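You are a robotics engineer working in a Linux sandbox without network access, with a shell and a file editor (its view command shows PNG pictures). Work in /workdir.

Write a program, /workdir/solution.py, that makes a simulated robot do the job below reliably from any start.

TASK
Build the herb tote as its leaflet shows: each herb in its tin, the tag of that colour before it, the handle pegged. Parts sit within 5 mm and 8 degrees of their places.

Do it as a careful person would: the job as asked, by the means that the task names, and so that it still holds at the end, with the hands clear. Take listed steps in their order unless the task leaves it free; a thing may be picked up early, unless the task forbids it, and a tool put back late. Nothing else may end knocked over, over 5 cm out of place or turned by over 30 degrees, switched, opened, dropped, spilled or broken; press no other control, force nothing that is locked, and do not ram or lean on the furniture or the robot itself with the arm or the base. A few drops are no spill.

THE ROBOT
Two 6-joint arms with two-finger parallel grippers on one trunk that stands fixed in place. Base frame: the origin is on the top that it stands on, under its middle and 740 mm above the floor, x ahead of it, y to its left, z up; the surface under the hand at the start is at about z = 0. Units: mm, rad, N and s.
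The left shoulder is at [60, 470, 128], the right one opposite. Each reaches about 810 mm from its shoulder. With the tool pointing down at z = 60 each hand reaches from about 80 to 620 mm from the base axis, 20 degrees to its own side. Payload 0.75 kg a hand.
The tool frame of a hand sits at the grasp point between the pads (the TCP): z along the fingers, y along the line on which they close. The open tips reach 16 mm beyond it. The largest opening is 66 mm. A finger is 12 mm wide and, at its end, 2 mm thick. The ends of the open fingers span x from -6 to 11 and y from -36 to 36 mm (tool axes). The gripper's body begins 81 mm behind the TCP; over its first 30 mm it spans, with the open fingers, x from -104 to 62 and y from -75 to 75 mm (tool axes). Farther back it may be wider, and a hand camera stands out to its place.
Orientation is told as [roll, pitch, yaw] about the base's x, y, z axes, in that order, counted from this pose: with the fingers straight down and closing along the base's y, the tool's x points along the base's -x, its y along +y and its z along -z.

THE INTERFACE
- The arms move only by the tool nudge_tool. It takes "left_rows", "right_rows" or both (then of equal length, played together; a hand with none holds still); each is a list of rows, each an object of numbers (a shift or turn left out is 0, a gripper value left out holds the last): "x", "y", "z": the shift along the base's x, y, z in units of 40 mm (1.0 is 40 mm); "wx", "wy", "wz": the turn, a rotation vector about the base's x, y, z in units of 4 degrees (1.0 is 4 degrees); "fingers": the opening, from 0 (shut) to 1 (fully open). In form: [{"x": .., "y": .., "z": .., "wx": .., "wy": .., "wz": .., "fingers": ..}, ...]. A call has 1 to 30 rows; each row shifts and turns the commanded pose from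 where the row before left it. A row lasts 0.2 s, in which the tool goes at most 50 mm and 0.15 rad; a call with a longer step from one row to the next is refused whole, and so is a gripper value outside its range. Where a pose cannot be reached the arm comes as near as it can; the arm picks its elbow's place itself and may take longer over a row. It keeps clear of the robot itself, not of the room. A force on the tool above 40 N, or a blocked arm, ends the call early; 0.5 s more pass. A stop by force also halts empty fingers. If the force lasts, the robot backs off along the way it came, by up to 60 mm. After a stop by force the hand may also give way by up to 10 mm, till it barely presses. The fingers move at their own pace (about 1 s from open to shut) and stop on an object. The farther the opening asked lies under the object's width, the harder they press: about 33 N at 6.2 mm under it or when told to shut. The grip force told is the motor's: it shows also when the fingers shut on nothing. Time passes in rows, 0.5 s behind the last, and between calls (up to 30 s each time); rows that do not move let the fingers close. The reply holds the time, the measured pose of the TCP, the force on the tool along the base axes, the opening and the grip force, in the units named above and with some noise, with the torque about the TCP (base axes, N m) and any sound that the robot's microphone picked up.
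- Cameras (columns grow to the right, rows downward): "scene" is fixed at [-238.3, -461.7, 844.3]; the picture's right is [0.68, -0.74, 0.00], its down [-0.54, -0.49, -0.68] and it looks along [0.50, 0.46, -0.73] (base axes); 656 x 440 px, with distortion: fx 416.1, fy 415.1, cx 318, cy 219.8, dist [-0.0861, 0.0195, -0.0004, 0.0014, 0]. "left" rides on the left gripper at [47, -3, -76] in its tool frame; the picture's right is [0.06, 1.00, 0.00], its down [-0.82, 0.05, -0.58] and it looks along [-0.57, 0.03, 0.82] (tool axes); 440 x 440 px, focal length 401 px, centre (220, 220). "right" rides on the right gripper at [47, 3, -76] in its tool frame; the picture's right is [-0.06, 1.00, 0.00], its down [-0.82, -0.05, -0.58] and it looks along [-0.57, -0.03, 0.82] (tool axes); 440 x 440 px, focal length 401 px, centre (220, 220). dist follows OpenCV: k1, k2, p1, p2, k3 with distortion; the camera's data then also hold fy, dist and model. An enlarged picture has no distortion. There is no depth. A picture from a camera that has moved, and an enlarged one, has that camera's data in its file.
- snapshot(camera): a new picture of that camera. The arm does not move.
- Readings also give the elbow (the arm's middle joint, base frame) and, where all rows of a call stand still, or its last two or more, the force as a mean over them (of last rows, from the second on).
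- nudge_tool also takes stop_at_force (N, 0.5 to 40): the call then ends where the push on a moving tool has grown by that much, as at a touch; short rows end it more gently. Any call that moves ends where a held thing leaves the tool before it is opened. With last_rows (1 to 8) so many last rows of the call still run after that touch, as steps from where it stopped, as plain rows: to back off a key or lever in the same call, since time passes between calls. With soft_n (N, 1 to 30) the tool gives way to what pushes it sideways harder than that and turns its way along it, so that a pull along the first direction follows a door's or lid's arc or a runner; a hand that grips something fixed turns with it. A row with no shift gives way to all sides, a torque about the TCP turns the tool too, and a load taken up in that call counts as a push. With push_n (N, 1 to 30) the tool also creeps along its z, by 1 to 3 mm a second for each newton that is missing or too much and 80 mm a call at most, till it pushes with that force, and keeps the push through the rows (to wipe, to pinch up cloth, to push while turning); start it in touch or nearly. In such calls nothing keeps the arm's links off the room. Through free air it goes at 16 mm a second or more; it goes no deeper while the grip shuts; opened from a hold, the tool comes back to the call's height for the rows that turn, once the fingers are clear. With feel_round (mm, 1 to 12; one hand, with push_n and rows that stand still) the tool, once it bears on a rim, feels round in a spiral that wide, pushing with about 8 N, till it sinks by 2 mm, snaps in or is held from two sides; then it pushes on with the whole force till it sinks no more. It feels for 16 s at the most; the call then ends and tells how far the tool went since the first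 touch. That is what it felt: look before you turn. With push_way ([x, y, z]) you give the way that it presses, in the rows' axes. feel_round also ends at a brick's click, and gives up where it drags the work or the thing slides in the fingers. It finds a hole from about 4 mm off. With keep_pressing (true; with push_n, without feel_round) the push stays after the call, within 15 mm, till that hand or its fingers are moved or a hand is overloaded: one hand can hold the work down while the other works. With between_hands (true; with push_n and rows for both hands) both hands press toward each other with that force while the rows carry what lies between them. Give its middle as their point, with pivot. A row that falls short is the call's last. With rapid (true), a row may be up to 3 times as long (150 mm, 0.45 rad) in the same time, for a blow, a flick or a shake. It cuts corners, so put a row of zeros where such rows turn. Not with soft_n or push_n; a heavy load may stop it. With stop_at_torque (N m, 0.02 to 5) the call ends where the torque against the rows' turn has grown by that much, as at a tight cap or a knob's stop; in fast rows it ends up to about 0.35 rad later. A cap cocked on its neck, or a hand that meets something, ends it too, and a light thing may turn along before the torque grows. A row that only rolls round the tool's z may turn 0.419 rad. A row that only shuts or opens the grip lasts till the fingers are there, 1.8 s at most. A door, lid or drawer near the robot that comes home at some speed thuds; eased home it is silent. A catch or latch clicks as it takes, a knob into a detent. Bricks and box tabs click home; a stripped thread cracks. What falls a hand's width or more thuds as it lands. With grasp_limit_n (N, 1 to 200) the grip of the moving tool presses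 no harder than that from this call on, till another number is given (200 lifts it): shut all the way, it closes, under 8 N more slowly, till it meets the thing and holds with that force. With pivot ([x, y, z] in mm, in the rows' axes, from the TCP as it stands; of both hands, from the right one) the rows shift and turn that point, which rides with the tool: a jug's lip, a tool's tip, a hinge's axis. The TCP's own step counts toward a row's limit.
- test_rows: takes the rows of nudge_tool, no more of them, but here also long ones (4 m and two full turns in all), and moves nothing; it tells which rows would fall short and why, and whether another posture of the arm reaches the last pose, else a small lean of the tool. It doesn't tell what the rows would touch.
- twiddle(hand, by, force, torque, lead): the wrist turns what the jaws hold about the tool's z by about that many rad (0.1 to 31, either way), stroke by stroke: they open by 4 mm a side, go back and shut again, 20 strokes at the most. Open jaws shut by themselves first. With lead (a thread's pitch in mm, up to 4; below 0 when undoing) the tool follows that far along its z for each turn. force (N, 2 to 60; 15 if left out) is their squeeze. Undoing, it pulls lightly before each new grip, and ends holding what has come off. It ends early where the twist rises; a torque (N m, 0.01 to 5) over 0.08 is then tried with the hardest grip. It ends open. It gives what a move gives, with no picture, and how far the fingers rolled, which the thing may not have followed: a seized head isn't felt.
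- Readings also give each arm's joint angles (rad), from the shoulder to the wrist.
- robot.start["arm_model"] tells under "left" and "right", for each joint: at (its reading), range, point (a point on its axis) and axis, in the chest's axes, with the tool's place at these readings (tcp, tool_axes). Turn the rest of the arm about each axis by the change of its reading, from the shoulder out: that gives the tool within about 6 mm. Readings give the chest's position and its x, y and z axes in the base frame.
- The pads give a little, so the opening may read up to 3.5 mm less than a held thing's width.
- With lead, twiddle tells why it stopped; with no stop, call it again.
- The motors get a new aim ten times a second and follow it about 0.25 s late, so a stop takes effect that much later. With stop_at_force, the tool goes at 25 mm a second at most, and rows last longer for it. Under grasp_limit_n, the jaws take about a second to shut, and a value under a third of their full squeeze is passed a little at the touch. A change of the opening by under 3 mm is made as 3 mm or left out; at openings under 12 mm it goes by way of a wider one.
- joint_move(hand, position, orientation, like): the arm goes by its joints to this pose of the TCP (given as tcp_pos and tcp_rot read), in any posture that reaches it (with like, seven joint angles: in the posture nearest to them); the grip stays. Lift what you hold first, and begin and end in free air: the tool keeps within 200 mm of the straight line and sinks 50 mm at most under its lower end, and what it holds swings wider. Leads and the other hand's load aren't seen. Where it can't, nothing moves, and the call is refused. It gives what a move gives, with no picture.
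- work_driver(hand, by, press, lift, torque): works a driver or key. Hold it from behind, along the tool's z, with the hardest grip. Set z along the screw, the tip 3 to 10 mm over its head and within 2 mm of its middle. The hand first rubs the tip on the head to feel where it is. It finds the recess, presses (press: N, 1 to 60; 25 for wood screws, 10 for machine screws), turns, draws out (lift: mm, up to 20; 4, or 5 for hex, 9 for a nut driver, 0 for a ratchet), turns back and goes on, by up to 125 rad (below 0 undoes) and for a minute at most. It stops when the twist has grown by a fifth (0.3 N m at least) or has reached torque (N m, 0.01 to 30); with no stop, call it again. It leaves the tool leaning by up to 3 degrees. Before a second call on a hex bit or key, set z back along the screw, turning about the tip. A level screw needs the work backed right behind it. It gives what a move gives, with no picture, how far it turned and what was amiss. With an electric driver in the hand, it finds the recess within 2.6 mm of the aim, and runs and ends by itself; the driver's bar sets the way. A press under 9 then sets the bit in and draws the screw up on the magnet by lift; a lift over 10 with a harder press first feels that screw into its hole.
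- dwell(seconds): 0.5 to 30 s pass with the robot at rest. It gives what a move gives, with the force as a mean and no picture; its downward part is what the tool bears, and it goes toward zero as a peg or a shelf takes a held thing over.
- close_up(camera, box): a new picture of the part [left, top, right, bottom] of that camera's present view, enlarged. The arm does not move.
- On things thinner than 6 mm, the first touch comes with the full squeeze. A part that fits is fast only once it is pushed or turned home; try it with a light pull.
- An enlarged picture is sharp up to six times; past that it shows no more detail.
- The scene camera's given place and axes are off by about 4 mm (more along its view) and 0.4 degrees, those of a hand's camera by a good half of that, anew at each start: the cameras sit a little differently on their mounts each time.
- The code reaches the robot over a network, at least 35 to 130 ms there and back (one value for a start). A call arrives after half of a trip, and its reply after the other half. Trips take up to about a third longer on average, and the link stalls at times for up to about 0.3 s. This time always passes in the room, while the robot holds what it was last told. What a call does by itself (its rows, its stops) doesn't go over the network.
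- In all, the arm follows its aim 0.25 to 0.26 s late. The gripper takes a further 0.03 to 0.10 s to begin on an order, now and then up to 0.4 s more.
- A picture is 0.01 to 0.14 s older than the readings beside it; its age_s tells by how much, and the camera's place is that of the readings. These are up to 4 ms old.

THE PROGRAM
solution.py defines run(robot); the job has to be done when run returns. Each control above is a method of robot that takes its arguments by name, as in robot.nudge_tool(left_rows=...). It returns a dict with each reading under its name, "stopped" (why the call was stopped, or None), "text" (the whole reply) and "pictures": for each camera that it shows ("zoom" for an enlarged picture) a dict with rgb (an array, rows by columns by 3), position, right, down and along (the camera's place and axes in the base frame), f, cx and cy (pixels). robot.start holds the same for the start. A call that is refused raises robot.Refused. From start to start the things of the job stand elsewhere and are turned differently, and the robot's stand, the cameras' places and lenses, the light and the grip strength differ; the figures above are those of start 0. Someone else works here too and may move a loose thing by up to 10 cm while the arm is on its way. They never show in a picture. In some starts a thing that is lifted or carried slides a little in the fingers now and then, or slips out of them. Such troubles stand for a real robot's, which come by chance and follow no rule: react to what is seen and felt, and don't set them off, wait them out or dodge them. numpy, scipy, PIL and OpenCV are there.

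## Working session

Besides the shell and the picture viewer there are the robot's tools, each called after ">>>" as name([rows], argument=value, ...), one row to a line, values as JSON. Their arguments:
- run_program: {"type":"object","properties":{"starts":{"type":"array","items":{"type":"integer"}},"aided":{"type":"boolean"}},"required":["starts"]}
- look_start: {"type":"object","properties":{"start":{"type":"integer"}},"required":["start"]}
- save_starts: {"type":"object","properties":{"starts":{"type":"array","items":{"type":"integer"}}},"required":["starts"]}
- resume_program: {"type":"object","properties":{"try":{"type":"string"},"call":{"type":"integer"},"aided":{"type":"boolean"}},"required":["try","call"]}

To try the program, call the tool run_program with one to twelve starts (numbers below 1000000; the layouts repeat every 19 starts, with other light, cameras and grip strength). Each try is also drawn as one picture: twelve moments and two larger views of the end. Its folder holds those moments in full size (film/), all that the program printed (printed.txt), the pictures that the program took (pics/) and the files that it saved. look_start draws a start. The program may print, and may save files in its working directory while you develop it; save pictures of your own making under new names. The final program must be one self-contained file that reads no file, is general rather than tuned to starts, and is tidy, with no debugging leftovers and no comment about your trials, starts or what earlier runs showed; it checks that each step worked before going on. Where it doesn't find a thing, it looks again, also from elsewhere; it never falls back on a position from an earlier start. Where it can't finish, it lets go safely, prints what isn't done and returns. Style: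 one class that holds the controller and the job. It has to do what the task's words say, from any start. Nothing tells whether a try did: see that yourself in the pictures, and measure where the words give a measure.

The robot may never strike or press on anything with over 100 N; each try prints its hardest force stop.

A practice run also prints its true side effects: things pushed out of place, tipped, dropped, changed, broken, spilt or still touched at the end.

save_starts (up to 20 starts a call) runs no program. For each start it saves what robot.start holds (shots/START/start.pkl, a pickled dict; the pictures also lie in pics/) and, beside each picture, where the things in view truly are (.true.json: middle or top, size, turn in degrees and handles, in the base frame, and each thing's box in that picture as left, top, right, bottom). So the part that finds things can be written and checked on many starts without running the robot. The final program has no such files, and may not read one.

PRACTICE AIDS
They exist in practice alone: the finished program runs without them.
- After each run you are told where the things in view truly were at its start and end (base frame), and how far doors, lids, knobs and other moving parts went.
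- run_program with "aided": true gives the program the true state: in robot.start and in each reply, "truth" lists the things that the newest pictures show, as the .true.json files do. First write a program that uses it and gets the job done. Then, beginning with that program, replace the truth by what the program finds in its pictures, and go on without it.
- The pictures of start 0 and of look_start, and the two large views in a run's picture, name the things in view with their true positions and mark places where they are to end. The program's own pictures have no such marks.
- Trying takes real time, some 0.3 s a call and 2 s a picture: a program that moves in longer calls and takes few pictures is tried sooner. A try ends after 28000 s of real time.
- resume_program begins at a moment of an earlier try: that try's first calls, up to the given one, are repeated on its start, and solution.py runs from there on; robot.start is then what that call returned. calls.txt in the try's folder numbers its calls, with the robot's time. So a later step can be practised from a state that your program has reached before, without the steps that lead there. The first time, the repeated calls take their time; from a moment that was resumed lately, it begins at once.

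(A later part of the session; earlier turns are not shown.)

```bash
cd /workdir && cat src/20_arm.py src/25_world.py
```

```text
class ToteBuilder:
    """The controller and the job."""

    def __init__(self, robot):
        self.robot = robot
        self.random = np.random.default_rng(0)
        self.offset = {hand: np.zeros(6) for hand in HANDS}
        self.shift = {hand: np.zeros(3) for hand in HANDS}
        self.told, self.read, self.width, self.aim = {}, {}, {}, {}
        self.take_readings(robot.start)
        self.way = {hand: np.zeros(6) for hand in HANDS}
        for hand in HANDS:
            self.aim[hand] = self.read[hand] + self.lead(hand, self.read[hand], np.zeros(6))
        self.parts, self.held, self.room = {}, {}, []
        self.given_mount = {"scene": np.eye(4)}
        for hand in HANDS:
            self.given_mount[hand] = inverse(self.tool(hand)) @ self.given_pose(robot.start["pictures"][hand])
        self.mount = dict(self.given_mount)
        self.lens = {camera: robot.start["pictures"][camera] for camera in self.mount}

    # ---------------------------------------------------------------- kinematics

    @staticmethod
    def links(hand, q):
        """The frames of turret, upper arm, forearm, wrist fork, wrist and tool."""
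        shifts = (SHOULDER[hand], 0 * Z, UPPER_ARM, FOREARM * Z, 0 * Z, HAND_LENGTH * Z)
        frames = []
        for index, (shift, axis) in enumerate(zip(shifts, (Z, Y, Y, Z, Y, Z))):
            joint = pose(shift, about(axis, q[..., index]))
            frames.append(frames[-1] @ joint if frames else joint)
        return frames

    def tool(self, hand, q=None):
        return self.links(hand, self.joints(hand) if q is None else q)[-1]

    def motors(self, hand, told):
        return self.solve(hand, pose(self.shift[hand]) @ told)

    def joints(self, hand):
        return self.read[hand] + self.offset[hand]

    @staticmethod
    def solve(hand, tool):
        """The joint angles for tool poses; a pose beyond reach gives a stretched arm."""
        wrist = tool[..., :3, 3] - HAND_LENGTH * tool[..., :3, 2] - SHOULDER[hand]
        upper, crook = np.linalg.norm(UPPER_ARM), np.arctan2(UPPER_ARM[0], UPPER_ARM[2])
        cosine = ((wrist ** 2).sum(-1) - upper ** 2 - FOREARM ** 2) / (2 * upper * FOREARM)
        bend = np.arccos(np.clip(cosine, -1, 1))
        turret = np.arctan2(wrist[..., 1], wrist[..., 0])
        lean = np.arctan2(np.hypot(wrist[..., 0], wrist[..., 1]), wrist[..., 2])
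        lean = lean - np.arctan2(FOREARM * np.sin(bend), upper + FOREARM * np.cos(bend))
        rest = about(Y, -lean - bend) @ about(Z, -turret) @ tool[..., :3, :3]
        return np.stack([turret, lean - crook, bend + crook,
                         np.arctan2(rest[..., 1, 2], rest[..., 0, 2]),
                         np.arccos(np.clip(rest[..., 2, 2], -1, 1)),
                         np.arctan2(rest[..., 2, 1], -rest[..., 2, 0])], -1)

    def leeway(self, hand, q):
        """How far the joints are from their nearest limit; negative beyond it."""
        read = q - self.offset[hand]
        return np.minimum(read - JOINT_LOW, JOINT_HIGH - read).min(-1)

    def jacobian(self, hand, q, point):
        frames = self.links(hand, q)
        axes = np.array([frame[:3, k] for frame, k in zip(frames, (2, 1, 1, 2, 1, 2))])
        origins = np.array([frame[:3, 3] for frame in frames])
        return np.hstack([np.cross(axes, point - origins), axes]).T

    def lead(self, hand, q, way):
        """By how much the aim has to lead the joints while they move that way."""
        frames = self.links(hand, q)
        elbow, wrist, tool = frames[2][..., :3, 3], frames[3][..., :3, 3], frames[5]
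        masses = ((0.8, 0.3 * SHOULDER[hand] + 0.7 * elbow, 1), (0.32, 0.67 * elbow + 0.33 * wrist, 2),
                  (0.41, 0.2 * elbow + 0.8 * wrist, 3),
                  (0.9, wrist + 85 * tool[..., :3, 2] - 12 * tool[..., :3, 0], 5))
        load = np.zeros(q.shape)
        for joint, (frame, k) in enumerate(zip(frames, (2, 1, 1, 2, 1, 2))):
            moment = sum(mass * (at - frame[..., :3, 3]) for mass, at, last in masses if last >= joint)
            load[..., joint] = 9.81e-3 * (moment[..., 0] * frame[..., 1, k] - moment[..., 1] * frame[..., 0, k])
        return SAG * load + way * (PLAY + PLAY_GAIN * np.abs(load))

    # ---------------------------------------------------------------- motion

    def call(self, name, **arguments):
        reply = getattr(self.robot, name)(**arguments)
        if "left_tcp_pos" in reply:
            self.take_readings(reply)
        return reply

    def take_readings(self, reply):
        for hand in HANDS:
            turn = Rotation.from_euler("xyz", reply[hand + "_tcp_rot"]).as_matrix() @ np.diag([-1, 1, -1])
            self.told[hand] = pose(reply[hand + "_tcp_pos"], turn)
            self.read[hand] = self.motors(hand, self.told[hand])
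            self.width[hand] = reply[hand + "_gripper_width"]

    def send(self, hand, aims, opening=None, **options):
        """Plays a list of joint aims as rows. Tells whether all of them ran."""
        start = self.aim[hand]
        chain = [start]
        for aim in aims:
            step = step_between(*self.tool(hand, np.array([chain[-1], aim])))
            count = int(max(np.linalg.norm(step[:3]) / 46, np.linalg.norm(step[3:]) / 0.14)) + 1
            chain += list(np.linspace(chain[-1], aim, count + 1)[1:])
        tools = self.tool(hand, np.array(chain))
        steps = step_between(tools[:-1], tools[1:]) / np.repeat([40, np.radians(4)], 3)
        rows = [dict(zip(("x", "y", "z", "wx", "wy", "wz"), step.tolist())) for step in steps]
        if opening is not None:
            rows[0]["fingers"] = float(np.clip(opening / FULL_OPENING, 0, 1))
        for first in range(0, len(rows), 30):
            reply = self.call("nudge_tool", **{hand + "_rows": rows[first:first + 30]}, **options)
            if reply["stopped"] or "reach" in reply["text"]:
                self.aim[hand] = self.read[hand].copy()
                return False
        self.aim[hand] = chain[-1]
        return True

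    def follow(self, hand, path, pace=36.0, opening=None, learn=0.6, **options):
        """Moves along joint waypoints, at most `pace` mm a row, making up for sag and friction."""
        points = np.vstack([self.joints(hand), path])
        steps = np.diff(points, axis=0)
        lengths = np.abs(steps) @ SWING
        lengths = np.maximum(lengths, 260 * np.abs(steps).max(1))
        marks = np.r_[0, np.cumsum(lengths + 1e-9)]
        count = int(np.ceil(marks[-1] / pace * 1.2))
        share = np.arange(1, count + 1) / count
        along = marks[-1] * (share - 0.06 * np.sin(2 * np.pi * share))
        wanted = np.stack([np.interp(along, marks, points[:, j]) for j in range(6)], 1) - self.offset[hand]
        leads = [self.lead(hand, wanted, way) for way in (-1, 1)]
        at, aim, way, driven, aims = self.read[hand], self.aim[hand], self.way[hand], np.zeros(6, bool), []
        for q, down, up in zip(wanted, *leads):
            moving = np.abs(q - at) > 1.5e-4
            way, at = np.where(moving, np.sign(q - at), way), np.where(moving, q, at)
            aim, driven = np.where(moving, q + np.where(way > 0, up, down), aim), driven | moving
            aims.append(aim)
        if not self.send(hand, aims + aims[-1:], opening, **options):
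            return False
        self.way[hand] = way
        now = self.read[hand]
        self.aim[hand] = aim + learn * driven * (now + self.lead(hand, now, way) - aim)
        return True

    def settle(self, hand, goal, points, within=0.6, tries=6, loose=Z):
        """Brings points of the tool to where they are at a goal pose, moving only joints worth their friction."""
        point, squash = apply(goal, points.mean(0)), np.eye(3) - 0.65 * np.outer(loose, loose)
        levers = np.vstack([squash @ np.c_[np.eye(3), -skew(arm)] for arm in apply(goal, points) - point])
        weight = np.linalg.cholesky(levers.T @ levers / len(points) + np.diag(np.repeat([0, 400], 3))).T
        for attempt in range(tries + 1):
            q = self.joints(hand)
            error = weight @ step_between(self.tool(hand) @ pose(points.mean(0)), goal @ pose(points.mean(0)))
            if np.linalg.norm(error) < within or attempt == tries:
                break
            jacobian = weight @ self.jacobian(hand, q, point)
            reach = np.linalg.norm(jacobian, axis=0)
            best, change = error @ error, None
            for chosen in map(np.array, itertools.product((False, True), repeat=6)):
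                used = jacobian * chosen
                step = np.linalg.solve(used.T @ used + np.eye(6), used.T @ error)
                doubt = chosen * reach * np.where(step * self.way[hand] > 0, 1.0e-3, 1.4e-3)
                cost = np.sum((used @ step - error) ** 2) + doubt @ doubt
                if cost < best - 1e-9:
                    best, change = cost, step
            if change is None or not self.follow(hand, [q + change]):
                break
        return np.linalg.norm(error)

    def line(self, hand, start, end, spacing=8.0):
        """Joint waypoints along the straight way between two tool poses."""
        step = step_between(start, end)
        count = int(max(np.linalg.norm(step[:3]), 150 * np.linalg.norm(step[3:])) / spacing) + 1
        return self.solve(hand, moved(start, np.arange(1, count + 1)[:, None] / count * step))


    def glide(self, hand, goal, pace=14.0, **options):
        return self.follow(hand, self.line(hand, self.tool(hand), goal), pace, **options)

    def set_fingers(self, hand, opening, **options):
        rows = [{"fingers": float(np.clip(opening / FULL_OPENING, 0, 1))}, {}, {}]
        self.call("nudge_tool", **{hand + "_rows": rows}, **options)
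    # ---------------------------------------------------------------- the world as solids

    def arm_solids(self, hand, q=None, opening=None):
        frames = self.links(hand, self.joints(hand) if q is None else q)
        return ([(hand, frames[link], solid) for link, solid in ARM_SOLIDS if link < 5]
                + hand_solids(frames[5], self.width[hand] if opening is None else opening))

    @staticmethod
    def fixed_solids():
        return ([("trunk", np.eye(4), solid) for solid in TRUNK]
                + [("foot", pose(SHOULDER[hand] * [1, 1, 0]), solid) for hand in HANDS for solid in FOOT])

    def part_solids(self, without=()):
        return [(name, self.where(name), solid) for name, part in self.parts.items()
                if name not in without for solid in part.shape.solids]

    def where(self, name):
        for hand, hold in self.held.items():
            if hold.name == name:
                return self.tool(hand) @ hold.grip
        return self.parts[name].pose

    def obstacles(self, hand, without=(), other_arm=True):
        """All that this arm has to keep clear of, apart from what it holds."""
        without = list(without) + ([self.held[hand].name] if hand in self.held else [])
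        room = [("room", np.eye(4), solid) for solid in [TABLE, WALL] + self.room]
        return gather(self.part_solids(without) + self.fixed_solids() + room
                      + (self.arm_solids(OTHER[hand]) if other_arm else []))

    def load(self, hand):
        hold = self.held.get(hand)
        return apply(hold.grip, self.parts[hold.name].shape.dots) if hold else None

    def clearance(self, hand, q, world, balls, enough=25.0):
        """The least gap of the arm, at each set of joint angles, to the world and to itself."""
        frames = self.links(hand, np.atleast_2d(q))
        near = apply(frames[5], balls[:, :3])
        arm = [(apply(frames[link], part[:, :3]), part[:, 3] + 4) for link, part in ARM_BALLS[2:] if link < 5]
        points = np.concatenate([near] + [at for at, _ in arm], 1)
        gap = gaps(world, points, np.concatenate([balls[:, 3]] + [radius for _, radius in arm]), enough)
        for link, length, radius in ((1, 300, 42), (2, 235, 30)):
            local = apply(inverse(frames[link]), near)
            local[..., 2] -= np.clip(local[..., 2], 0, length)
            gap = np.minimum(gap, (np.linalg.norm(local, axis=-1) - balls[:, 3]).min(1) - radius + 15)
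        return gap

    def route(self, hand, goal, start=None, world=None, balls=None, margin=18.0):
        """Joint waypoints to a goal through free air, or None."""
        start = self.joints(hand) if start is None else start
        world = self.obstacles(hand) if world is None else world
        balls = hand_balls(self.width[hand], self.load(hand)) if balls is None else balls
        reach = SWING + 0.6 * max(0.0, np.linalg.norm(balls[:, :3], axis=1).max() - 150)
        ends = np.array([start, goal])
        at_ends = self.clearance(hand, ends, world, balls)

        def free(a, b):
            q = np.linspace(a, b, int(np.abs(b - a) @ reach / 16) + 3)[1:-1]
            needed = np.minimum(margin, (at_ends - 1 + 0.1 * np.abs(q[:, None] - ends) @ reach).min(1))
            return all((self.clearance(hand, q[k::4], world, balls) > needed[k::4]).all()
                       for k in (2, 0, 1, 3) if len(q) > k)

        if free(start, goal):
            return [goal]
        nodes = ends
        for spread in (0.5, 1.0, 1.6):
            fresh = start + self.random.choice([0, 0, 0.25, 0.5, 0.75, 1, 1], (60, 1)) * (goal - start)
            fresh += spread * (self.random.normal(size=(60, 6)) * [0.15, 0.25, 0.25, 0.4, 0.35, 0.5] - [0, 0.4, 0, 0, 0, 0])
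            tools = self.tool(hand, ends)
            backs = [pose(rise * Z) @ tools @ pose(-back * Z) for rise, back in ((70, 0), (0, 70), (150, 0), (100, 80))]
            fresh = np.vstack([fresh, self.solve(hand, np.vstack([pose(20 * spread * Z) @ t for t in backs]))])
            fresh = fresh[self.leeway(hand, fresh) > 0.02]
            nodes = np.vstack([nodes, fresh[self.clearance(hand, fresh, world, balls) > margin]])
            cost = np.linalg.norm((nodes[:, None] - nodes) * reach, axis=-1) + 30
            cost[0, 1], passed = np.inf, set()
            for _ in range(45):
                before = dijkstra(cost, indices=0,
                                  return_predecessors=True)[1]
                chain = [1]
                while chain[0] > 0:
                    chain.insert(0, before[chain[0]])
                if chain[0] < 0:
                    break
                for a, b in zip(chain, chain[1:]):
                    if (a, b) not in passed and not free(nodes[a], nodes[b]):
                        cost[a, b] = cost[b, a] = np.inf
                        break
                    passed.add((a, b))
                else:
                    return list(nodes[chain[1:]])
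        return None

    def travel(self, hand, goal, opening=None):
        """Goes to a set of joint angles through free air. Tells whether it got there."""
        path = self.route(hand, goal)
        return path is not None and self.follow(hand, path, opening=opening)
```

```bash
cd /workdir && cat src/30_camera.py src/35_survey.py src/40_fit.py
```

```text
    # ---------------------------------------------------------------- cameras

    @staticmethod
    def given_pose(picture):
        axes = np.array([picture["right"], picture["down"], picture["along"]], float).T
        return pose(picture["position"], Rotation.from_matrix(axes).as_matrix())

    def place_view(self, view):
        """Works out where the camera truly was."""
        view.tool = view.given
        if view.camera in HANDS:
            view.tool = self.tool(view.camera, self.motors(view.camera, view.told[view.camera]) + self.offset[view.camera])
        view.pose = view.tool @ self.mount[view.camera]

    def look(self, camera, window=None):
        """A picture without distortion: all that the camera sees, or an enlarged window of it."""
        height, width = self.lens[camera]["rgb"].shape[:2]
        window = [0, 0, width, height] if window is None else [int(round(edge)) for edge in window]
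        picture = self.call("close_up", camera=camera, box=window)["pictures"]["zoom"]
        given = self.given_pose(picture)
        if camera in HANDS:
            self.told[camera] = given @ inverse(self.given_mount[camera])
            self.read[camera] = self.motors(camera, self.told[camera])
        view = Record(camera=camera, rgb=np.ascontiguousarray(picture["rgb"], np.uint8), focal=picture["f"],
                      centre=np.array([picture["cx"], picture["cy"]]) - 0.5, given=given,
                      told=dict(self.told), width=dict(self.width))
        self.place_view(view)
        return view

    def present(self, camera):
        """The camera as it stands now, without a picture."""
        lens = self.lens[camera]
        view = Record(camera=camera, focal=lens["f"], centre=np.array([lens["cx"], lens["cy"]]) - 0.5,
                      given=self.given_pose(lens), told=dict(self.told), width=dict(self.width))
        self.place_view(view)
        return view

    def look_at(self, camera, points, border=1.08):
        """An enlarged picture round some points, or None where the camera can't have them in view."""
        size = np.array(self.lens[camera]["rgb"].shape[1::-1], float)
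        pixels = self.project(self.present(camera), points)
        if ((pixels > 0) & (pixels < size)).all(1).mean() < 0.2:
            return None
        low, high = np.clip(pixels.min(0), 0, size), np.clip(pixels.max(0), 0, size)
        half = size / 2 * np.clip(((high - low) / size).max() * border, 1 / 6, 1)
        middle = np.clip((low + high) / 2, half, size - half)
        return self.look(camera, np.r_[middle - half, middle + half])

    @staticmethod
    def project(view, points):
        local = (points - view.pose[:3, 3]) @ view.pose[:3, :3]
        return local[..., :2] / np.maximum(local[..., 2:], 1.0) * view.focal + view.centre

    @staticmethod
    def rays(view, pixels):
        return np.c_[(pixels - view.centre) / view.focal, np.ones(len(pixels))] @ view.pose[:3, :3].T

    def aiming(self, hand, eyes, targets, rolls):
        """Joint angles that put the hand's camera at the eyes, facing the targets."""
        along = unit(np.asarray(targets, float) - eyes)
        outward = unit((eyes - SHOULDER[hand]) * [1, 1, 0])
        right = unit(np.cross(-outward - Z, along))
        axes = np.stack([right, np.cross(along, right), along], -1) @ about(Z, rolls)
        return self.solve(hand, pose(eyes, axes) @ inverse(self.mount[hand]))


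    def vantages(self, hand, target, near, far, count=2500):
        """Free postures in which the hand's camera faces a spot, and where the camera then is."""
        ways = unit(self.random.normal(size=(count, 3)))
        ways[:, 2] = np.abs(ways[:, 2])
        eyes = target + ways * self.random.uniform(near, far, (count, 1))
        q = self.aiming(hand, eyes, target, self.random.uniform(-np.pi, np.pi, count))
        good = np.flatnonzero((self.leeway(hand, q) > 0.06) & (q[:, 4] > 0.5))[:400]
        good = good[self.clearance(hand, q[good], self.obstacles(hand), hand_balls(FULL_OPENING)) > 20]
        return q[good], eyes[good]
    # ---------------------------------------------------------------- first look and calibration

    def rest(self, hand):
        return self.travel(hand, REST[hand])

    def survey(self):
        """Pictures of the whole table and of the leaflet, taken from above all that may stand there."""
        for hand in HANDS:
            raised = self.joints(hand) + np.outer(np.arange(0.1, 0.7, 0.05), [0, -1, 0.1, 0, 0.4, 0])
            high = self.tool(hand, raised)[:, 2, 3] > 335
            self.follow(hand, [raised[high.argmax() if high.any() else -1]], opening=FULL_OPENING)
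        self.room = [convex(box((370, 900), (-1200, 1200), (0, 285))),
                     convex(box((-100, 900), (-1200, 1200), (0, 175)))]
        for hand in HANDS:
            self.rest(hand)
        table, leaflet = [], []
        for hand in HANDS:
            world, balls = self.obstacles(hand), hand_balls(FULL_OPENING)
            for spot in SURVEY * [1, SIDE[hand], 1, 1, SIDE[hand]]:
                q = self.aiming(hand, spot[:3], np.r_[spot[3:], 0], np.radians(np.arange(-180, 180, 10)))
                q = q[(self.leeway(hand, q) > 0.03) & (self.clearance(hand, q, world, balls) > 15)]
                if len(q) and self.travel(hand, q[np.argmin(np.abs(q - self.joints(hand)) @ SWING)]):
                    table.append(self.look(hand))
            for q in self.leaflet_postures(hand, world, balls):
                if self.travel(hand, q):
                    leaflet.append(self.look(hand, (45, 45, 395, 395)))
            self.rest(hand)
        self.room = []
        return table, leaflet

    def leaflet_postures(self, hand, world, balls, count=10):
        """Postures, as unlike as can be, in which the hand's camera faces the leaflet."""
        eyes = self.random.uniform((100, -450, 280), (560, 500, 620), (9000, 3))
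        away = np.linalg.norm(eyes - LEAFLET_ZONE, axis=1)
        eyes = eyes[(away > 330) & (away < 560) & (unit(eyes - LEAFLET_ZONE) @ LEAFLET_FACING > 0.68)]
        q = self.aiming(hand, eyes, LEAFLET_ZONE, self.random.uniform(-np.pi, np.pi, len(eyes)))
        q = q[(self.leeway(hand, q) > 0.08) & (q[:, 4] > 0.6) & (np.abs(q[:, 2] - 1.55) < 0.8)][:500]
        q = q[self.clearance(hand, q, world, balls) > 20]
        chosen = [q[0]]
        while len(chosen) <= count:
            distance = np.linalg.norm((q[:, None] - chosen) * [1.5, 1.5, 1.2, 1, 1.2, 0.6], axis=-1)
            chosen.append(q[distance.min(1).argmax()])
        chosen, tour = chosen[1:], [self.joints(hand)]
        while chosen:
            tour.append(chosen.pop(np.argmin(np.abs(chosen - tour[-1]) @ SWING)))
        return tour[1:]

    def scene_pictures(self):
        """The table as the fixed camera sees it, in enlarged windows."""
        patch = box((-165, 165), (-125, 125), (0, 60))
        views = [self.look_at("scene", patch + (x, y, 0)) for x in (190, 520) for y in range(-400, 700, 250)]
        return [view for view in views if view]


    def leaflet_matches(self, views):
        """Spots of the leaflet's print that show in two pictures: both pictures' numbers, both pixels."""
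        sift, matcher, rows = cv2.SIFT_create(900), cv2.BFMatcher(), []
        found = [sift.detectAndCompute(cv2.cvtColor(view.rgb, cv2.COLOR_RGB2GRAY), None) for view in views]
        for a, b in itertools.combinations([k for k, (spots, _) in enumerate(found) if len(spots) > 30], 2):
            pixels = np.array([found[a][0][best.queryIdx].pt + found[b][0][best.trainIdx].pt
                               for best, second in matcher.knnMatch(found[a][1], found[b][1], k=2)
                               if best.distance < 0.75 * second.distance])
            if len(pixels) >= 25:
                agree = np.flatnonzero(cv2.findHomography(pixels[:, :2], pixels[:, 2:], cv2.RANSAC, 1.2)[1])
                if len(agree) >= 20:
                    rows += [np.r_[a, b, pair - 0.25] for pair in pixels[self.random.permutation(agree)[:25]]]
        return np.array(rows).reshape(-1, 6)

    def calibrate(self, views):
        """Finds the joints' offsets, the cameras' mounts and the leaflet, from pictures of its flat print."""
        matches = self.leaflet_matches(views)
        if len(matches) < 500:
            return False
        first, second = matches[:, :2].T.astype(int)
        focal, centre = np.array([[view.focal] for view in views]), np.array([view.centre for view in views])
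        sights = np.c_[(matches[:, 2:4] - centre[first]) / focal[first], np.ones(len(first))]
        on_hand = np.repeat([4.0, 0.004], 3)
        spread = np.r_[np.full(12, 0.03), on_hand, on_hand, 1.7 * on_hand, 200, 0.5, 0.5,
                       np.full(6, 5.0), np.full(3 * len(views), 0.002)]

        def misses(scaled):
            values = scaled * spread
            self.offset = dict(zip(HANDS, values[:12].reshape(2, 6)))
            self.shift = dict(zip(HANDS, values[33:39].reshape(2, 3)))
            for camera, step in zip(HANDS + ("scene",), values[12:30].reshape(3, 6)):
                self.mount[camera] = moved(self.given_mount[camera], step)
            for view in views:
                self.place_view(view)
            frames = np.array([view.pose for view in views])
            eyes, axes = frames[:, :3, 3], spin(values[39:].reshape(-1, 3)) @ frames[:, :3, :3]
            facing = spin(np.r_[0, values[31:33]]) @ LEAFLET_FACING
            rays = np.einsum("nij,nj->ni", axes[first], sights)
            depth = ((LEAFLET_ZONE - eyes[first]) @ facing + values[30]) / (rays @ facing)
            spots = eyes[first] + rays * depth[:, None]
            local = np.einsum("nji,nj->ni", axes[second], spots - eyes[second])
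            pixels = local[:, :2] / local[:, 2:] * focal[second] + centre[second]
            return np.r_[(pixels - matches[:, 4:]).ravel() / 0.8, scaled], spots, facing

        scaled = np.zeros(len(spread))
        for turn in range(7):
            miss = misses(scaled)[0]
            slope = np.array([misses(scaled + 1e-4 * along)[0] - miss for along in np.eye(len(scaled))]) / 1e-4
            slope[33:39, :2 * len(matches)] *= turn > 2
            weight = np.where(np.arange(len(miss)) < 2 * len(matches), 1 / (1 + (turn > 1) * miss ** 2 / 4), 1)
            scaled = scaled - np.linalg.solve((slope * weight) @ slope.T, slope @ (weight * miss))
        miss, spots, facing = misses(scaled)
        across = unit(np.cross(Z, facing))
        up = np.cross(facing, across)
        foot = spots.mean(0) - up * spots[:, 2].mean() / up[2]
        foot += across * np.percentile((spots - foot) @ across, (0.3, 99.7)).mean()
        sheet = foot + box((-222, 222), (0, 303), (2,)) @ np.array([across, up, facing])
        self.leaflet = convex(np.vstack([sheet, sheet[1::2] * [1, 1, 0] - 60 * facing * [1, 1, 0]]))
        return np.median(np.abs(miss)) < 1

    # ---------------------------------------------------------------- measuring parts by their edges

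    def blockers(self, view, without=()):
        """All that may stand between a camera and what it looks at."""
        arms = [entry for hand in HANDS
                for entry in self.arm_solids(hand, self.motors(hand, view.told[hand]) + self.offset[hand],
                                             view.width[hand])]
        world = gather(arms + self.fixed_solids() + self.part_solids(without) + [("room", np.eye(4), self.leaflet)])
        world.planes[(world.planes @ np.r_[view.pose[:3, 3], 1]).max(1) < 12, :, 3] = 1e6
        return world

    def tones(self, view):
        """The picture as logarithms of brightness and of two colour ratios."""
        if not hasattr(view, "tones"):
            view.tones = cv2.transform(np.log(view.rgb * self.gain[view.camera] + np.float32(12)),
                                       np.array([[0.25, 0.5, 0.25], [1, -1, 0], [0, -1, 1]]))
        return view.tones

    @staticmethod
    def edges_of(model, frame, eye):
        """Points on a part's edges and outline as seen from an eye, and the edges' directions."""
        local = apply(inverse(frame), eye)
        edges, (z, radius) = [model.edges], model.outline.T
        for side in (1, -1):
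            angle = np.arctan2(local[1], local[0]) + side * np.arccos(np.minimum(radius / np.hypot(*local[:2]), 1))
            edges.append(np.c_[radius * np.cos(angle), radius * np.sin(angle), z, np.outer(np.ones(len(z)), Z)])
        edges = np.vstack(edges)
        return apply(frame, edges[:, :3]), edges[:, 3:] @ frame[:3, :3].T

    def edge_marks(self, model, frame, view, world, reach):
        """For points on a part's edges: where across them, within reach, the picture changes, and how much."""
        eye = view.pose[:3, 3]
        points, along = self.edges_of(model, frame, eye)
        pixels, sight = self.project(view, points), points - eye
        across = np.cross(unit(sight), along)
        seen = np.flatnonzero(((pixels > 3) & (pixels < np.array(view.rgb.shape[1::-1]) - 4)).all(1)
                              & (np.linalg.norm(across, axis=1) > 0.3) & (sight @ view.pose[:3, 2] > 40))
        if len(seen):
            seen = seen[~hidden(model.bulk, apply(inverse(frame), eye), apply(inverse(frame), points[seen]),
                                1.2 if len(model.outline) else 0.3)]
            seen = seen[~hidden(world, eye, points[seen], 0.3)]
        if len(seen) < 4:
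            return None
        points, along, across = points[seen], along[seen], unit(across[seen])
        grain = np.median(np.linalg.norm(sight[seen], axis=1)) / view.focal
        step = max(reach / 24, 0.5 * grain)
        half = max(round(reach / step), 4) + 3
        offsets = np.arange(-half, half + 1) * step
        picture = cv2.GaussianBlur(self.tones(view), (0, 0), max(0.6, 0.8 * step / grain))
        spots = self.project(view, points[:, None, None] + offsets[:, None, None] * across[:, None, None]
                             + np.array([[-1.2], [0], [1.2]]) * along[:, None, None]).astype(np.float32)
        profile = cv2.remap(picture, spots.reshape(len(points), -1, 2), None, cv2.INTER_LINEAR,
                            borderMode=cv2.BORDER_REPLICATE).reshape(len(points), -1, 3, 3).mean(2)
        change = np.linalg.norm((profile[:, 4:] - profile[:, :-4]) * (1, 1.3, 1.3), axis=-1)
        before, here, after = change[:, :-2], change[:, 1:-1], change[:, 2:]
        strength = np.where((here > before) & (here >= after), here ** 2 / (here ** 2 + 0.06 ** 2), 0)
        strength *= np.sqrt(here / (here + 0.15))
        places = offsets[3:-3] + step * (after - before) / np.maximum(2 * (2 * here - before - after), 1e-6)
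        best = np.argsort(-strength, axis=1)[:, :6]
        return Record(points=points, across=across, grain=np.full(len(points), grain),
                      places=np.take_along_axis(places, best, 1), strength=np.take_along_axis(strength, best, 1),
                      turns=np.cross(sight[seen], across) @ view.pose[:3, :2])

    @staticmethod
    def mark_fit(marks, shifts, blur):
        """How well each of an edge point's marks agrees with that point shifted across its edge."""
        width = np.hypot(blur, 0.8 * marks.grain)[:, None]
        return marks.strength * np.exp(-0.5 * ((marks.places - shifts[..., None]) / width) ** 2)

    def best_shift(self, marks, slopes, reach, caution=0.004):
        """Tries many poses, given in units of their doubt, for the one that meets the most edges."""
        chosen = self.random.permutation(len(slopes))[:500]
        marks, slopes = chosen_rows(marks, chosen), slopes[chosen]
        grid = np.linspace(-1.5 * reach, 1.5 * reach, 121)
        tries = self.random.normal(size=(2000, slopes.shape[1])) * np.linspace(0, 1.3, 2000)[:, None]
        scale = np.sqrt((slopes ** 2).mean(0)) + 1e-6
        for blur in np.geomspace(max(reach / 7, 0.7), 0.7, 4):
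            table = self.mark_fit(marks, grid[:, None], blur).max(-1)
            table[[0, -1]] = table.mean(0)
            cells = np.clip((tries @ slopes.T - grid[0]) / (grid[1] - grid[0]) + 0.5, 0, 120).astype(np.int16)
            score = table[cells, np.arange(len(slopes))].mean(1) - caution * (tries ** 2).sum(1)
            leaders = tries[np.argsort(-score)[:30]]
            shake = self.random.normal(size=(900, len(scale))) * np.minimum(0.45 * blur / scale, 0.5)
            tries = np.vstack([leaders, np.tile(leaders, (30, 1)) + shake])
        return leaders[0]

    def fit(self, bodies, views, worlds=None):
        """Fits the poses of parts to the edges in pictures, and notes how well these bear each one out.

        A body has a model, a pose, a name, and its doubt: a pivot and a 6 x 6 matrix of likely steps about it.
        """
        worlds = worlds or [[self.blockers(view, [body.name]) for view in views] for body in bodies]
        count, views = 6 * len(bodies), [Record(**{**vars(view), "tones": self.tones(view)}) for view in views]
        starts, eyes = [body.pose for body in bodies], [view.pose for view in views]
        values, mixed = np.zeros(count + 2 * len(views)), len({view.camera for view in views}) > 1
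        wobble = [np.hypot(AIM_DOUBT, mixed * 1.2 / np.linalg.norm(eye[:3, 3] - bodies[0].pivot)) for eye in eyes]
        for stage in range(3):
            found, slopes, owner = [], [], []
            for b, body in enumerate(bodies):
                sweep = np.linalg.norm(body.doubt[:3]) + np.linalg.norm(body.doubt[3:]) * 0.3 * body.model.size.max()
                reach = np.clip(1.5 * sweep, 4, 25) if stage == 0 else 4.0 - stage
                own = []
                for v, view in enumerate(views):
                    marks = self.edge_marks(body.model, body.pose, view, worlds[b][v], reach)
                    if marks:
                        marks.slopes = np.zeros((len(marks.points), len(values)))
                        marks.slopes[:, 6 * b:6 * b + 6] = np.c_[
                            marks.across, np.cross(marks.points - body.pivot, marks.across)] @ body.doubt
                        marks.slopes[:, count + 2 * v:count + 2 * v + 2] = -wobble[v] * marks.turns
                        marks.view = np.full(len(marks.points), v)
                        own.append(marks)
                body.support, body.seen = 0.0, 0
                if own:
                    own = joined(own)
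                    own.body = np.full(len(own.points), b)
                    if stage == 0:
                        values[6 * b:6 * b + 6] = self.best_shift(own, own.slopes[:, 6 * b:6 * b + 6], reach)
                    found.append(own)
            if not found:
                return
            marks, origin = joined(found), values * (stage > 0)
            for v in np.unique(marks.view) if stage == 0 and mixed and len(views) < 15 else ():
                own = chosen_rows(marks, marks.view == v)
                own.places = own.places - (own.slopes @ values)[:, None]
                values[count + 2 * v:][:2] = self.best_shift(own, own.slopes[:, count + 2 * v:][:, :2], 4.0, 0.02)
            for blur in ((1.2, 0.9), (0.9, 0.7, 0.5, 0.5), (0.5, 0.4, 0.4))[stage]:
                agreement = self.mark_fit(marks, marks.slopes @ (values - origin), blur)
                wanted = np.take_along_axis(marks.places, agreement.argmax(1)[:, None], 1)[:, 0]
                weighted = marks.slopes.T * agreement.max(1) / (0.7 ** 2 + (2 * marks.grain) ** 2)
                certainty = weighted @ marks.slopes + np.eye(len(values))
                values = np.linalg.solve(certainty, weighted @ (wanted + marks.slopes @ origin))
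            for b, body in enumerate(bodies):
                body.pose = moved(pose(body.pivot), body.doubt @ values[6 * b:6 * b + 6]) @ pose(-body.pivot) @ starts[b]
            for v, view in enumerate(views):
                view.pose = eyes[v] @ pose(rotation=spin(np.r_[wobble[v] * values[count + 2 * v:][:2], 0]))
        agreement = self.mark_fit(marks, marks.slopes @ (values - origin), 0.5).max(1)
        for b, body in enumerate(bodies):
            if (marks.body == b).any():
                body.support, body.seen = agreement[marks.body == b].mean(), (marks.body == b).sum()
        return Record(marks=marks, views=views, agreement=agreement, covariance=np.linalg.inv(certainty))
```

```bash
cd /workdir && cat src/45_find.py src/50_plan.py
```

```text
    # ---------------------------------------------------------------- finding parts by their colour

    @staticmethod
    def pixel_grid(view, step):
        rows, columns = (np.arange(0, size, step) for size in view.rgb.shape[:2])
        return np.stack(np.meshgrid(columns, rows), -1)

    def spots_seen(self, view, step, z):
        """Where the rays of every step-th pixel meet a level plane."""
        grid = self.pixel_grid(view, step)
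        rays = self.rays(view, grid.reshape(-1, 2))
        reach = (view.pose[2, 3] - z) / np.maximum(-rays[:, 2:], 0.05)
        return (view.pose[:3, 3] + rays * np.maximum(reach, 1)).reshape(grid.shape[:2] + (3,))

    def learn_light(self, leaflet, table):
        """Takes each camera's white from the leaflet's paper, and the light's fall-off from the table."""
        corner, up, across = self.leaflet.corners[:3]
        shares = box(np.linspace(0.1, 0.9, 25), np.linspace(0.1, 0.9, 20), (0,))
        sheet, papers = corner + shares[:, :2] @ np.array([across - corner, up - corner]), {}
        for view in leaflet:
            pixels = self.project(view, sheet).astype(int)
            pixels = pixels[((pixels > 0) & (pixels < view.rgb.shape[1::-1])).all(1)]
            seen = view.rgb[pixels[:, 1], pixels[:, 0]].astype(float)
            papers.setdefault(view.camera, []).extend(seen[seen.sum(1) >= np.median(seen.sum(1))])
        self.gain = {camera: np.float32(PAPER / np.median(seen, 0)) for camera, seen in papers.items()}
        spots = np.vstack([self.spots_seen(view, 12, 0).reshape(-1, 3) for view in table])
        tones = np.vstack([self.tones(view)[::12, ::12].reshape(-1, 3) for view in table])
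        bare = ((np.abs(tones[:, 1:] - PALETTE["table"][1:3]) < 0.04).all(1)
                & ((spots[:, :2] > TABLE_LOW) & (spots[:, :2] < TABLE_HIGH)).all(1))
        cells, shade = ((spots[bare, :2] - TABLE_LOW) // LIGHT_CELL).astype(int).T, tones[bare, 0]
        self.light = np.full(cells.max(1) + 1, np.median(shade))
        for blur, leeway in ((12, 0.6), (7, 0.3), (3.5, 0.2), (2.5, 0.2)):
            miss, sums = shade - self.light[tuple(cells)], np.zeros(self.light.shape + (2,))
            np.add.at(sums, tuple(cells), np.c_[miss, np.ones(len(miss))] * np.exp(-0.5 * (miss[:, None] / leeway) ** 2))
            sums = cv2.GaussianBlur(sums, (0, 0), blur)
            self.light += sums[..., 0] / (sums[..., 1] + 0.5)

    def labels(self, view):
        """For each pixel, the number of the palette's colour that it shows most likely."""
        if not hasattr(view, "labels"):
            tones = cv2.GaussianBlur(self.tones(view), (0, 0), 0.9)
            cells = np.float32((self.spots_seen(view, 8, 10)[..., :2] - TABLE_LOW) / LIGHT_CELL - 0.5)
            light = cv2.remap(self.light.T, cells, None, cv2.INTER_LINEAR, borderMode=cv2.BORDER_REPLICATE)
            tones[..., 0] -= cv2.resize(light, tones.shape[1::-1])
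            view.labels, least = np.full(tones.shape[:2], len(PALETTE), np.uint8), np.full(tones.shape[:2], 15, np.float32)
            for number, entry in enumerate(PALETTE.values()):
                a, b = unit(np.array(entry[1:3]))
                axes = np.array([[1, 0, 0], [0, a, b], [0, -b, a]]) / np.array(entry[3:])[:, None]
                away = cv2.transform(tones, np.c_[axes, -axes @ entry[:3]])
                cost = cv2.transform(away * away, np.array([[1, 1, 1, 2 * np.log(np.prod(entry[3:]) / 2e-4)]]))
                view.labels[cost < least], least = number, np.minimum(cost, least)
        return view.labels

    def shows(self, view, colours):
        return np.isin(np.arange(256), [list(PALETTE).index(colour) for colour in colours]).astype(np.uint8)[self.labels(view)]

    def votes(self, views, worlds, colours, z, low, high):
        """For a grid on a level plane: the share of the pictures in which each spot shows one of these colours."""
        size = tuple(((high - low) / CELL).astype(int) + 1)
        shown, seen = np.zeros((2,) + size[::-1], np.float32)
        for view, world in zip(views, worlds):
            spots = self.spots_seen(view, 8, z)
            clear = ((spots[..., :2] > low - 20) & (spots[..., :2] < high + 20)).all(-1) & (spots[..., 2] < z + 1)
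            if clear.any():
                clear[clear] = ~hidden(world, view.pose[:3, 3], spots[clear], -1.5)
                weight = cv2.resize(clear.astype(np.float32), view.rgb.shape[1::-1])
                plane = np.c_[CELL * X, CELL * Y, np.r_[low, z] - view.pose[:3, 3]]
                lens = np.c_[view.focal * X, view.focal * Y, np.r_[view.centre, 1]] @ view.pose[:3, :3].T @ plane
                for total, picture in ((shown, weight * self.shows(view, colours)), (seen, weight)):
                    total += cv2.warpPerspective(picture, lens, size, flags=cv2.INTER_LINEAR | cv2.WARP_INVERSE_MAP)
        return shown / (seen + 0.5)

    def sightings(self, model, rest, views, worlds, area):
        """The poses, in one rest and with the middle in an area, at which a part's outline best covers its colour."""
        turn, lift, level = spin(rest[0]), rest[1], rest[2]
        corners = (model.corners - model.middle) @ turn.T
        radius = np.linalg.norm(corners[:, :2], axis=1).max()
        low, high = np.maximum(area[0] - radius - 16, TABLE_LOW - 40), np.minimum(area[1] + radius + 16, TABLE_HIGH + 40)
        votes = self.votes(views, worlds, model.colours, level, low, high)
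        votes = cv2.morphologyEx(votes, cv2.MORPH_CLOSE, np.ones((int(np.ptp(corners, axis=0)[:2].min() / 24) * 2 + 1,) * 2))
        half, round_one = int((radius + 16) / CELL), len(model.outline) and abs(turn[2, 2]) > 0.9
        best, yaws = np.full(votes.shape, -1.0), np.zeros(votes.shape)
        for yaw in np.linspace(0, np.pi, 1 if round_one else int(radius / 2.5), endpoint=False):
            outline = cv2.convexHull(np.int32(16 * ((corners @ about(Z, yaw).T)[:, :2] / CELL + half)))
            inside = cv2.fillConvexPoly(np.zeros((2 * half + 1,) * 2, np.uint8), outline, 1, shift=4)
            away = CELL * cv2.distanceTransform(1 - inside, cv2.DIST_L2, 3)
            around = (away > 4) & (away < 14)
            score = cv2.filter2D(votes, -1, inside / inside.sum() - 0.8 * around / around.sum(), borderType=0)
            yaws[score > best], best = yaw, np.maximum(score, best)
        spots, found = low + CELL * np.stack(np.indices(votes.shape)[::-1], -1), []
        best[((spots < area[0]) | (spots > area[1])).any(-1)] = -1
        while len(found) < (4 if radius > 80 else 12) and best.max() > max(0.08, 0.25 * found[0][0] if found else 0):
            cell = np.array(np.unravel_index(best.argmax(), best.shape)[::-1])
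            facing = about(Z, yaws[cell[1], cell[0]]) @ turn
            frame = pose(np.r_[low + CELL * cell, lift - corners[:, 2].min()], facing) @ pose(-model.middle)
            cover, claimed = best.max(), cv2.convexHull(np.int32((apply(frame, model.corners)[:, :2] - low) / CELL))
            if self.overlap(model, frame, worlds[0]) < 0.45:
                found.append((cover, frame))
                cv2.polylines(cv2.fillConvexPoly(best, claimed, -1.0), [claimed], True, -1.0, 5)
            cv2.circle(best, cell.tolist(), 3, -1.0, -1)
        return found

    @staticmethod
    def overlap(model, frame, world):
        """The share of a part that would lie inside other things."""
        return (gaps(world, apply(frame, model.core)[:, None], 0) < -0.5).mean()

    def body(self, name, frame, shift, turn):
        """A part to be fitted, with the likely errors of its pose along and about the base's axes."""
        model = SHAPES[kind_of(name)]
        return Record(name=name, model=model, pose=frame, pivot=apply(frame, model.middle),
                      doubt=np.diag(np.r_[np.broadcast_to(shift, 3), np.broadcast_to(turn, 3)]))

    def outline_reach(self, model, middle, views, worlds):
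        """How far a small part's colour reaches from its middle in each picture, in sixteen directions."""
        ways, rows = ring(1, 0, 16)[:, :2], []
        for view, world in zip(views, worlds):
            scale, centre = view.focal / max(apply(inverse(view.pose), middle)[2], 1), self.project(view, middle)
            if not ((centre > 0) & (centre < view.rgb.shape[1::-1])).all() or hidden(world, view.pose[:3, 3], middle[None]):
                continue
            blobs = cv2.connectedComponents(cv2.morphologyEx(self.shows(view, model.colours), cv2.MORPH_OPEN,
                                                             np.ones((3, 3))))[1]
            spots = np.argwhere(blobs)[:, ::-1]
            away, blobs = np.linalg.norm(spots - centre, axis=1) / scale, blobs[spots[:, 1], spots[:, 0]]
            spots = spots[np.isin(blobs, blobs[away < 15]) & (away < 42)]
            if len(spots) > 150 * scale ** 2:
                rows.append((view, centre, scale, ((spots - centre) @ ways.T).max(0) / scale))
        return ways, rows

    def tumbled(self, model, middle, views, worlds):
        """The poses that best give a small part, which may lie any way, the outlines seen."""
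        ways, rows = self.outline_reach(model, middle, views, worlds)
        if len(rows) < 2:
            return []
        corners = model.corners[ConvexHull(model.corners).vertices] - model.middle
        slopes = np.vstack([ways @ view.pose[:3, :2].T for view, *_ in rows])
        turns, shift = Rotation.random(2500, random_state=1).as_matrix(), np.zeros((2500, 3))
        for shake in (0.1, 0.05, 0):
            points = (middle + shift)[:, None] + corners @ turns.transpose(0, 2, 1)
            miss = np.hstack([reach - ((self.project(view, points) - centre) @ ways.T).max(1) / scale
                              for view, centre, scale, reach in rows])
            for _ in range(3):
                weight = 1 / (1 + (np.minimum(miss, 0) / 3) ** 2)
                step = np.linalg.solve(np.einsum("nk,ka,kb->nab", weight, slopes, slopes, optimize=True) + 0.1 * np.eye(3),
                                       ((weight * miss) @ slopes)[..., None])[..., 0]
                shift, miss = shift + step, miss - step @ slopes.T
            order = np.argsort((np.log1p(miss ** 2) * np.where(miss > 0, 2, 1)).mean(1))[:300]
            alike = np.einsum("aij,bij->ab", turns[order], turns[order]) > 2.8
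            order = order[~np.tril(alike, -1).any(1)][:12]
            leaders = pose(middle + shift[order], turns[order]) @ pose(-model.middle)
            turns = spin(shake * self.random.normal(size=(40 * len(order), 3))) @ np.repeat(turns[order], 40, 0)
            shift = np.repeat(shift[order], 40, 0)
        return leaders[:6]

    def lettering(self, frame, views, worlds):
        """How much darker a tag's face is where its name should be than just below that."""
        band, shades = box(np.linspace(-11, 11, 23), (-TAG_THICKNESS,), (2, 3, 4, 5)), [0]
        for view, world in zip(views, worlds):
            eye, spots = view.pose[:3, 3], apply(frame, np.vstack([band, band * [1, 1, -1]]))
            pixels = self.project(view, spots).round().astype(int)
            if (unit(spots[0] - eye) @ frame[:3, 1] > 0.3 and ((pixels > 0) & (pixels < view.rgb.shape[1::-1])).all()
                    and not hidden(world, eye, spots).any()):
                upper, lower = self.tones(view)[pixels[:, 1], pixels[:, 0], 0].reshape(2, -1).mean(1)
                shades.append(lower - upper)
        return np.mean(shades)

    def search(self, name, views, area=(TABLE_LOW, TABLE_HIGH)):
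        """The best fit of a part that rests somewhere in an area, or None."""
        model, best, tag = SHAPES[kind_of(name)], None, name.endswith("tag")
        worlds = [self.blockers(view, [name]) for view in views]
        for rest in model.rests:
            for cover, seen_at in self.sightings(model, rest, views, worlds, area):
                for frame in self.tumbled(model, apply(seen_at, model.middle), views, worlds) if tag else [seen_at]:
                    doubt = (1.5, 0.08) if tag else ((4, 4, 2.5), (0.006, 0.006, 8 / model.size.max()))
                    body = self.body(name, frame, *doubt)
                    if model.size[0] > 150:
                        body.doubt[:3, :3] += 9 * np.outer(frame[:3, 0], frame[:3, 0])
                    self.fit([body], views, [worlds])
                    lettering = self.lettering(body.pose, views, worlds) if tag else 0
                    body.merit = cover * (body.support - 0.3 + 0.5 * lettering) * body.seen / (body.seen + 30)
                    body.merit -= (max(0, self.overlap(model, body.pose, worlds[0]) - 0.12)
                                   + 0.02 * max(0, -5 - apply(body.pose, model.corners)[:, 2].min()))
                    body.cover, body.let = cover, lettering
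                    self.log.append(body)
                    if best is None or body.merit > best.merit:
                        best = body
                if best and best.merit > 0.15 and best.support > 0.6:
                    return best
            if best and best.merit > 0.11:
                break
        return best if best and best.merit > 0.02 else None

    # ---------------------------------------------------------------- planning

    def seat(self, name):
        """The pose in which a part belongs, as its base stands now."""
        place = PLACES[name]
        frames = [self.where(base) @ pose(place.feature) for base in place.base]
        if len(frames) == 2:
            along = unit(frames[1][:3, 3] - frames[0][:3, 3])
            across = unit(np.cross(Z, along))
            frames = [pose((frames[0][:3, 3] + frames[1][:3, 3]) / 2, np.c_[along, across, np.cross(along, across)])]
        return frames[0] @ pose(place.at)

    def goal(self, name):
        """The poses in which a part may end, and the ways there as moves of those poses."""
        place, seat = PLACES[name], self.seat(name)
        if name == "handle":
            ways = [Record(moves=self.threading(seat, end), cost=0, end=end) for end in (-1, 1)]
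        else:
            heights = place.mouth + np.array([45, HOVER, 0])
            ways = [Record(moves=pose(np.outer(np.r_[heights, (place.mouth + drop) / 2, drop], Z)), drop=drop,
                           cost=0.15 * (drop - place.drops[0])) for drop in place.drops]
        return Record(seats=seat @ place.turns, ways=ways)

    def strain(self, hand, q):
        """How awkward postures are: stretched, folded, straight at the wrist or near a limit."""
        leeway = self.leeway(hand, q)
        excess = np.stack([1.0 - q[..., 2], q[..., 2] - 2.3, 0.7 - q[..., 4], 0.6 - 2 * leeway]) / 0.3
        return np.where(leeway > 0.07, (np.maximum(excess, 0) ** 2).sum(0), np.inf)

    def effort(self, hand, world, stops, widths):
        """What it costs to pass through stops, each given as tool poses and the fingers' play about the part."""
        postures = [self.solve(hand, tools) for tools, _ in stops]
        cost, least = np.max([self.strain(hand, q) for q in postures], 0), np.full(len(widths), 14.0)
        for q, (_, play) in zip(postures, stops):
            for width in np.unique(widths):
                rows = np.flatnonzero(np.isfinite(cost) & (widths == width) & (least > 1))
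                if len(rows):
                    balls = hand_balls(min(width + play, FULL_OPENING))
                    least[rows] = np.minimum(least[rows], self.clearance(hand, q[rows], world, balls, 14))
        return np.where(least > 1, cost + 32 / np.maximum(least, 1) ** 2, np.inf)

    def pickings(self, hand, name, grasps):
        """For each grasp: the cost of picking the part up that way, and the play to open the fingers by."""
        world, tools = self.obstacles(hand, [name], other_arm=False), self.where(name) @ grasps.tool
        costs = []
        for play in PLAYS:
            stops = [(tools @ pose(-back * Z), play) for back in (0, 18, STANDOFF)] + [(pose(LIFT * Z) @ tools, 0)]
            costs.append(self.effort(hand, world, stops, grasps.width) + 128 / play ** 2)
        return np.min(costs, 0) + grasps.cost, np.array(PLAYS)[np.argmin(costs, 0)]

    def placings(self, hand, name, grasps, goal):
        """For each grasp: the cost of setting the part in its place, with the numbers of the best way and seat."""
        world, count = self.obstacles(hand, [name], other_arm=False), len(grasps.tool)
        tools, widths = (goal.seats[:, None] @ grasps.tool).reshape(-1, 4, 4), np.tile(grasps.width, len(goal.seats))
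        keys = (tools.reshape(-1, 16) @ np.cos(np.arange(16)) + widths).round(4)
        _, first, back = np.unique(keys, return_index=True, return_inverse=True)
        costs = []
        for way in goal.ways:
            stops = [(way.moves[-1] @ tools[first] @ pose(-away * Z), RELEASE) for away in (0, 18, RETREAT)]
            stops += [(move @ tools[first], 0) for move in way.moves[:-1]]
            costs.append(self.effort(hand, world, stops, widths[first])[back] + way.cost)
        costs = np.reshape(costs, (-1, count))
        return costs.min(0) + grasps.cost, np.divmod(costs.argmin(0), len(goal.seats))

    def crowding(self, grasp, others):
        """What it costs a second hand to take each of some grasps while the first holds, and then leaves, the part."""
        solids = [entry for back in (0, 20, RETREAT)
                  for entry in hand_solids(grasp.tool @ pose(-back * Z), grasp.width + RELEASE)]
        world, least = gather(solids), np.full(len(others.tool), 14.0)
        for back in (0, 12, 30, STANDOFF):
            rows = np.flatnonzero(least > 2.5)
            least[rows] = np.minimum(least[rows], hand_gaps(world, others.tool[rows] @ pose(-back * Z),
                                                            others.width[rows] + PLAYS[0], 14))
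        return np.where(least > 2.5, 70 / np.maximum(least, 1) ** 2, np.inf)

    def meeting(self, name, giver, given, taken):
        """The cost and the part's pose of the best handover between two grasps, high over the table."""
        taker, count, model = OTHER[giver], 1500, self.parts[name].shape
        turns = Rotation.random(count, random_state=2).as_matrix()
        if len(model.outline) and model.size[0] > 30:
            turns = spin(self.random.normal(size=(count, 3)) * (0.25, 0.25, 0)) @ about(Z, np.arange(count))
        middle = (given.tool[:3, 3] + taken.tool[:3, 3]) / 2
        frames = pose(self.random.uniform((200, -110, 270), (420, 110, 430), (count, 3)), turns) @ pose(-middle)
        stops = [(hand, frames @ grasp.tool @ pose(-back * Z)) for hand, grasp in ((giver, given), (taker, taken))
                 for back in (0, STANDOFF)]
        postures = [self.solve(hand, tools) for hand, tools in stops]
        cost = sum(self.strain(hand, q) for (hand, _), q in zip(stops, postures)) / 2
        cost += 6 * np.linalg.norm(((model.middle - middle) @ turns.transpose(0, 2, 1))[:, :2], axis=1) / 100
        world = self.obstacles(giver, [name], other_arm=False)
        for k in np.argsort(cost)[:25]:
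            if not np.isfinite(cost[k]):
                break
            load = apply(inverse(given.tool), model.dots)
            links = gather(self.arm_solids(giver, postures[0][k])[:7] + self.arm_solids(giver, postures[1][k])[:7])
            taking = np.array([postures[2][k], postures[3][k]])
            if min(self.clearance(giver, postures[0][k], world, hand_balls(given.width, load)).min(),
                   self.clearance(taker, taking, world, hand_balls(FULL_OPENING)).min(),
                   self.clearance(taker, taking, links, hand_balls(FULL_OPENING)).min()) > 20:
                return cost[k], frames[k]
        return np.inf, None

    def best_few(self, costs, count):
        """The cheapest rows, with chance deciding between much alike ones."""
        rows = np.argsort(costs + 0.7 * self.random.random(len(costs)))[:count]
        return rows[np.isfinite(costs[rows])]

    def plan(self, name, goal):
        """The cheapest chain of (hand, grasp) that takes a part from where it is to its goal, or None."""
        grasps, holder = grasps_of(kind_of(name)), self.holder_of(name)
        ends = {hand: self.placings(hand, name, grasps, goal)[0] for hand in HANDS}
        chains = []
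        for hand in [holder] if holder else HANDS:
            if holder:
                firsts, costs = self.present_grasp(hand), np.zeros(1)
                last = self.placings(hand, name, firsts, goal)[0]
            else:
                firsts, last = Record(**vars(grasps)), ends[hand] - grasps.cost
                costs, firsts.play = self.pickings(hand, name, grasps)
            k = np.argmin(costs + last)
            chains.append(Record(cost=costs[k] + last[k], steps=[(hand, chosen_rows(firsts, k))], done=True))
            chains += [Record(cost=costs[k], steps=[(hand, chosen_rows(firsts, k))], done=False)
                       for k in self.best_few(costs, 8)]
        best = min((chain for chain in chains if chain.done), key=lambda chain: chain.cost)
        chains = [chain for chain in chains if not chain.done]
        for _ in range(2):
            finished, onward = [], []
            for chain in sorted(chains, key=lambda chain: chain.cost)[:24]:
                taker = OTHER[chain.steps[-1][0]]
                if chain.cost + HANDOVER + min(ends[hand].min() for hand in HANDS) >= best.cost:
                    break
                rows = np.r_[self.best_few(ends[taker], 90), self.best_few(0.15 * grasps.cost, 70)]
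                crowding = chain.cost + HANDOVER + self.crowding(chain.steps[-1][1], chosen_rows(grasps, rows))
                for group, costs in ((finished, crowding + ends[taker][rows]), (onward, crowding + grasps.cost[rows])):
                    group += [Record(cost=costs[k], steps=chain.steps + [(taker, chosen_rows(grasps, rows[k]))])
                              for k in self.best_few(costs, 4)]
            for chain in sorted(finished, key=lambda chain: chain.cost)[:20]:
                for (giver, given), (_, taken) in zip(chain.steps, chain.steps[1:]):
                    chain.cost += self.meeting(name, giver, given, taken)[0] if chain.cost < best.cost else 0
                best = chain if chain.cost < best.cost else best
            chains = onward
        return best if np.isfinite(best.cost) else None

    def holder_of(self, name):
        return next((hand for hand, hold in self.held.items() if hold.name == name), None)

    def present_grasp(self, hand):
        hold = self.held[hand]
        return Record(tool=inverse(hold.grip)[None], width=np.array([hold.width]), cost=np.zeros(1))

    @staticmethod
    def threading(seat, end):
        """Moves of the handle: slanted over one board into the other's hole, levelled, and drawn back into the first."""
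        hole = seat @ pose((end * SLOT_X, 0, 1.25))
        stages = ((-50, SLANT, 45), (-50, SLANT, 0), (0, SLANT, 0), (OVERSHOOT, SLANT, 0), (OVERSHOOT, 0, 0), (0, 0, 0))
        return np.array([pose(lift * Z) @ hole @ pose(rotation=about(Y, end * slant)) @ pose((end * (slide - SLOT_X), 0, 0))
                         @ inverse(seat) for slide, slant, lift in stages])
```

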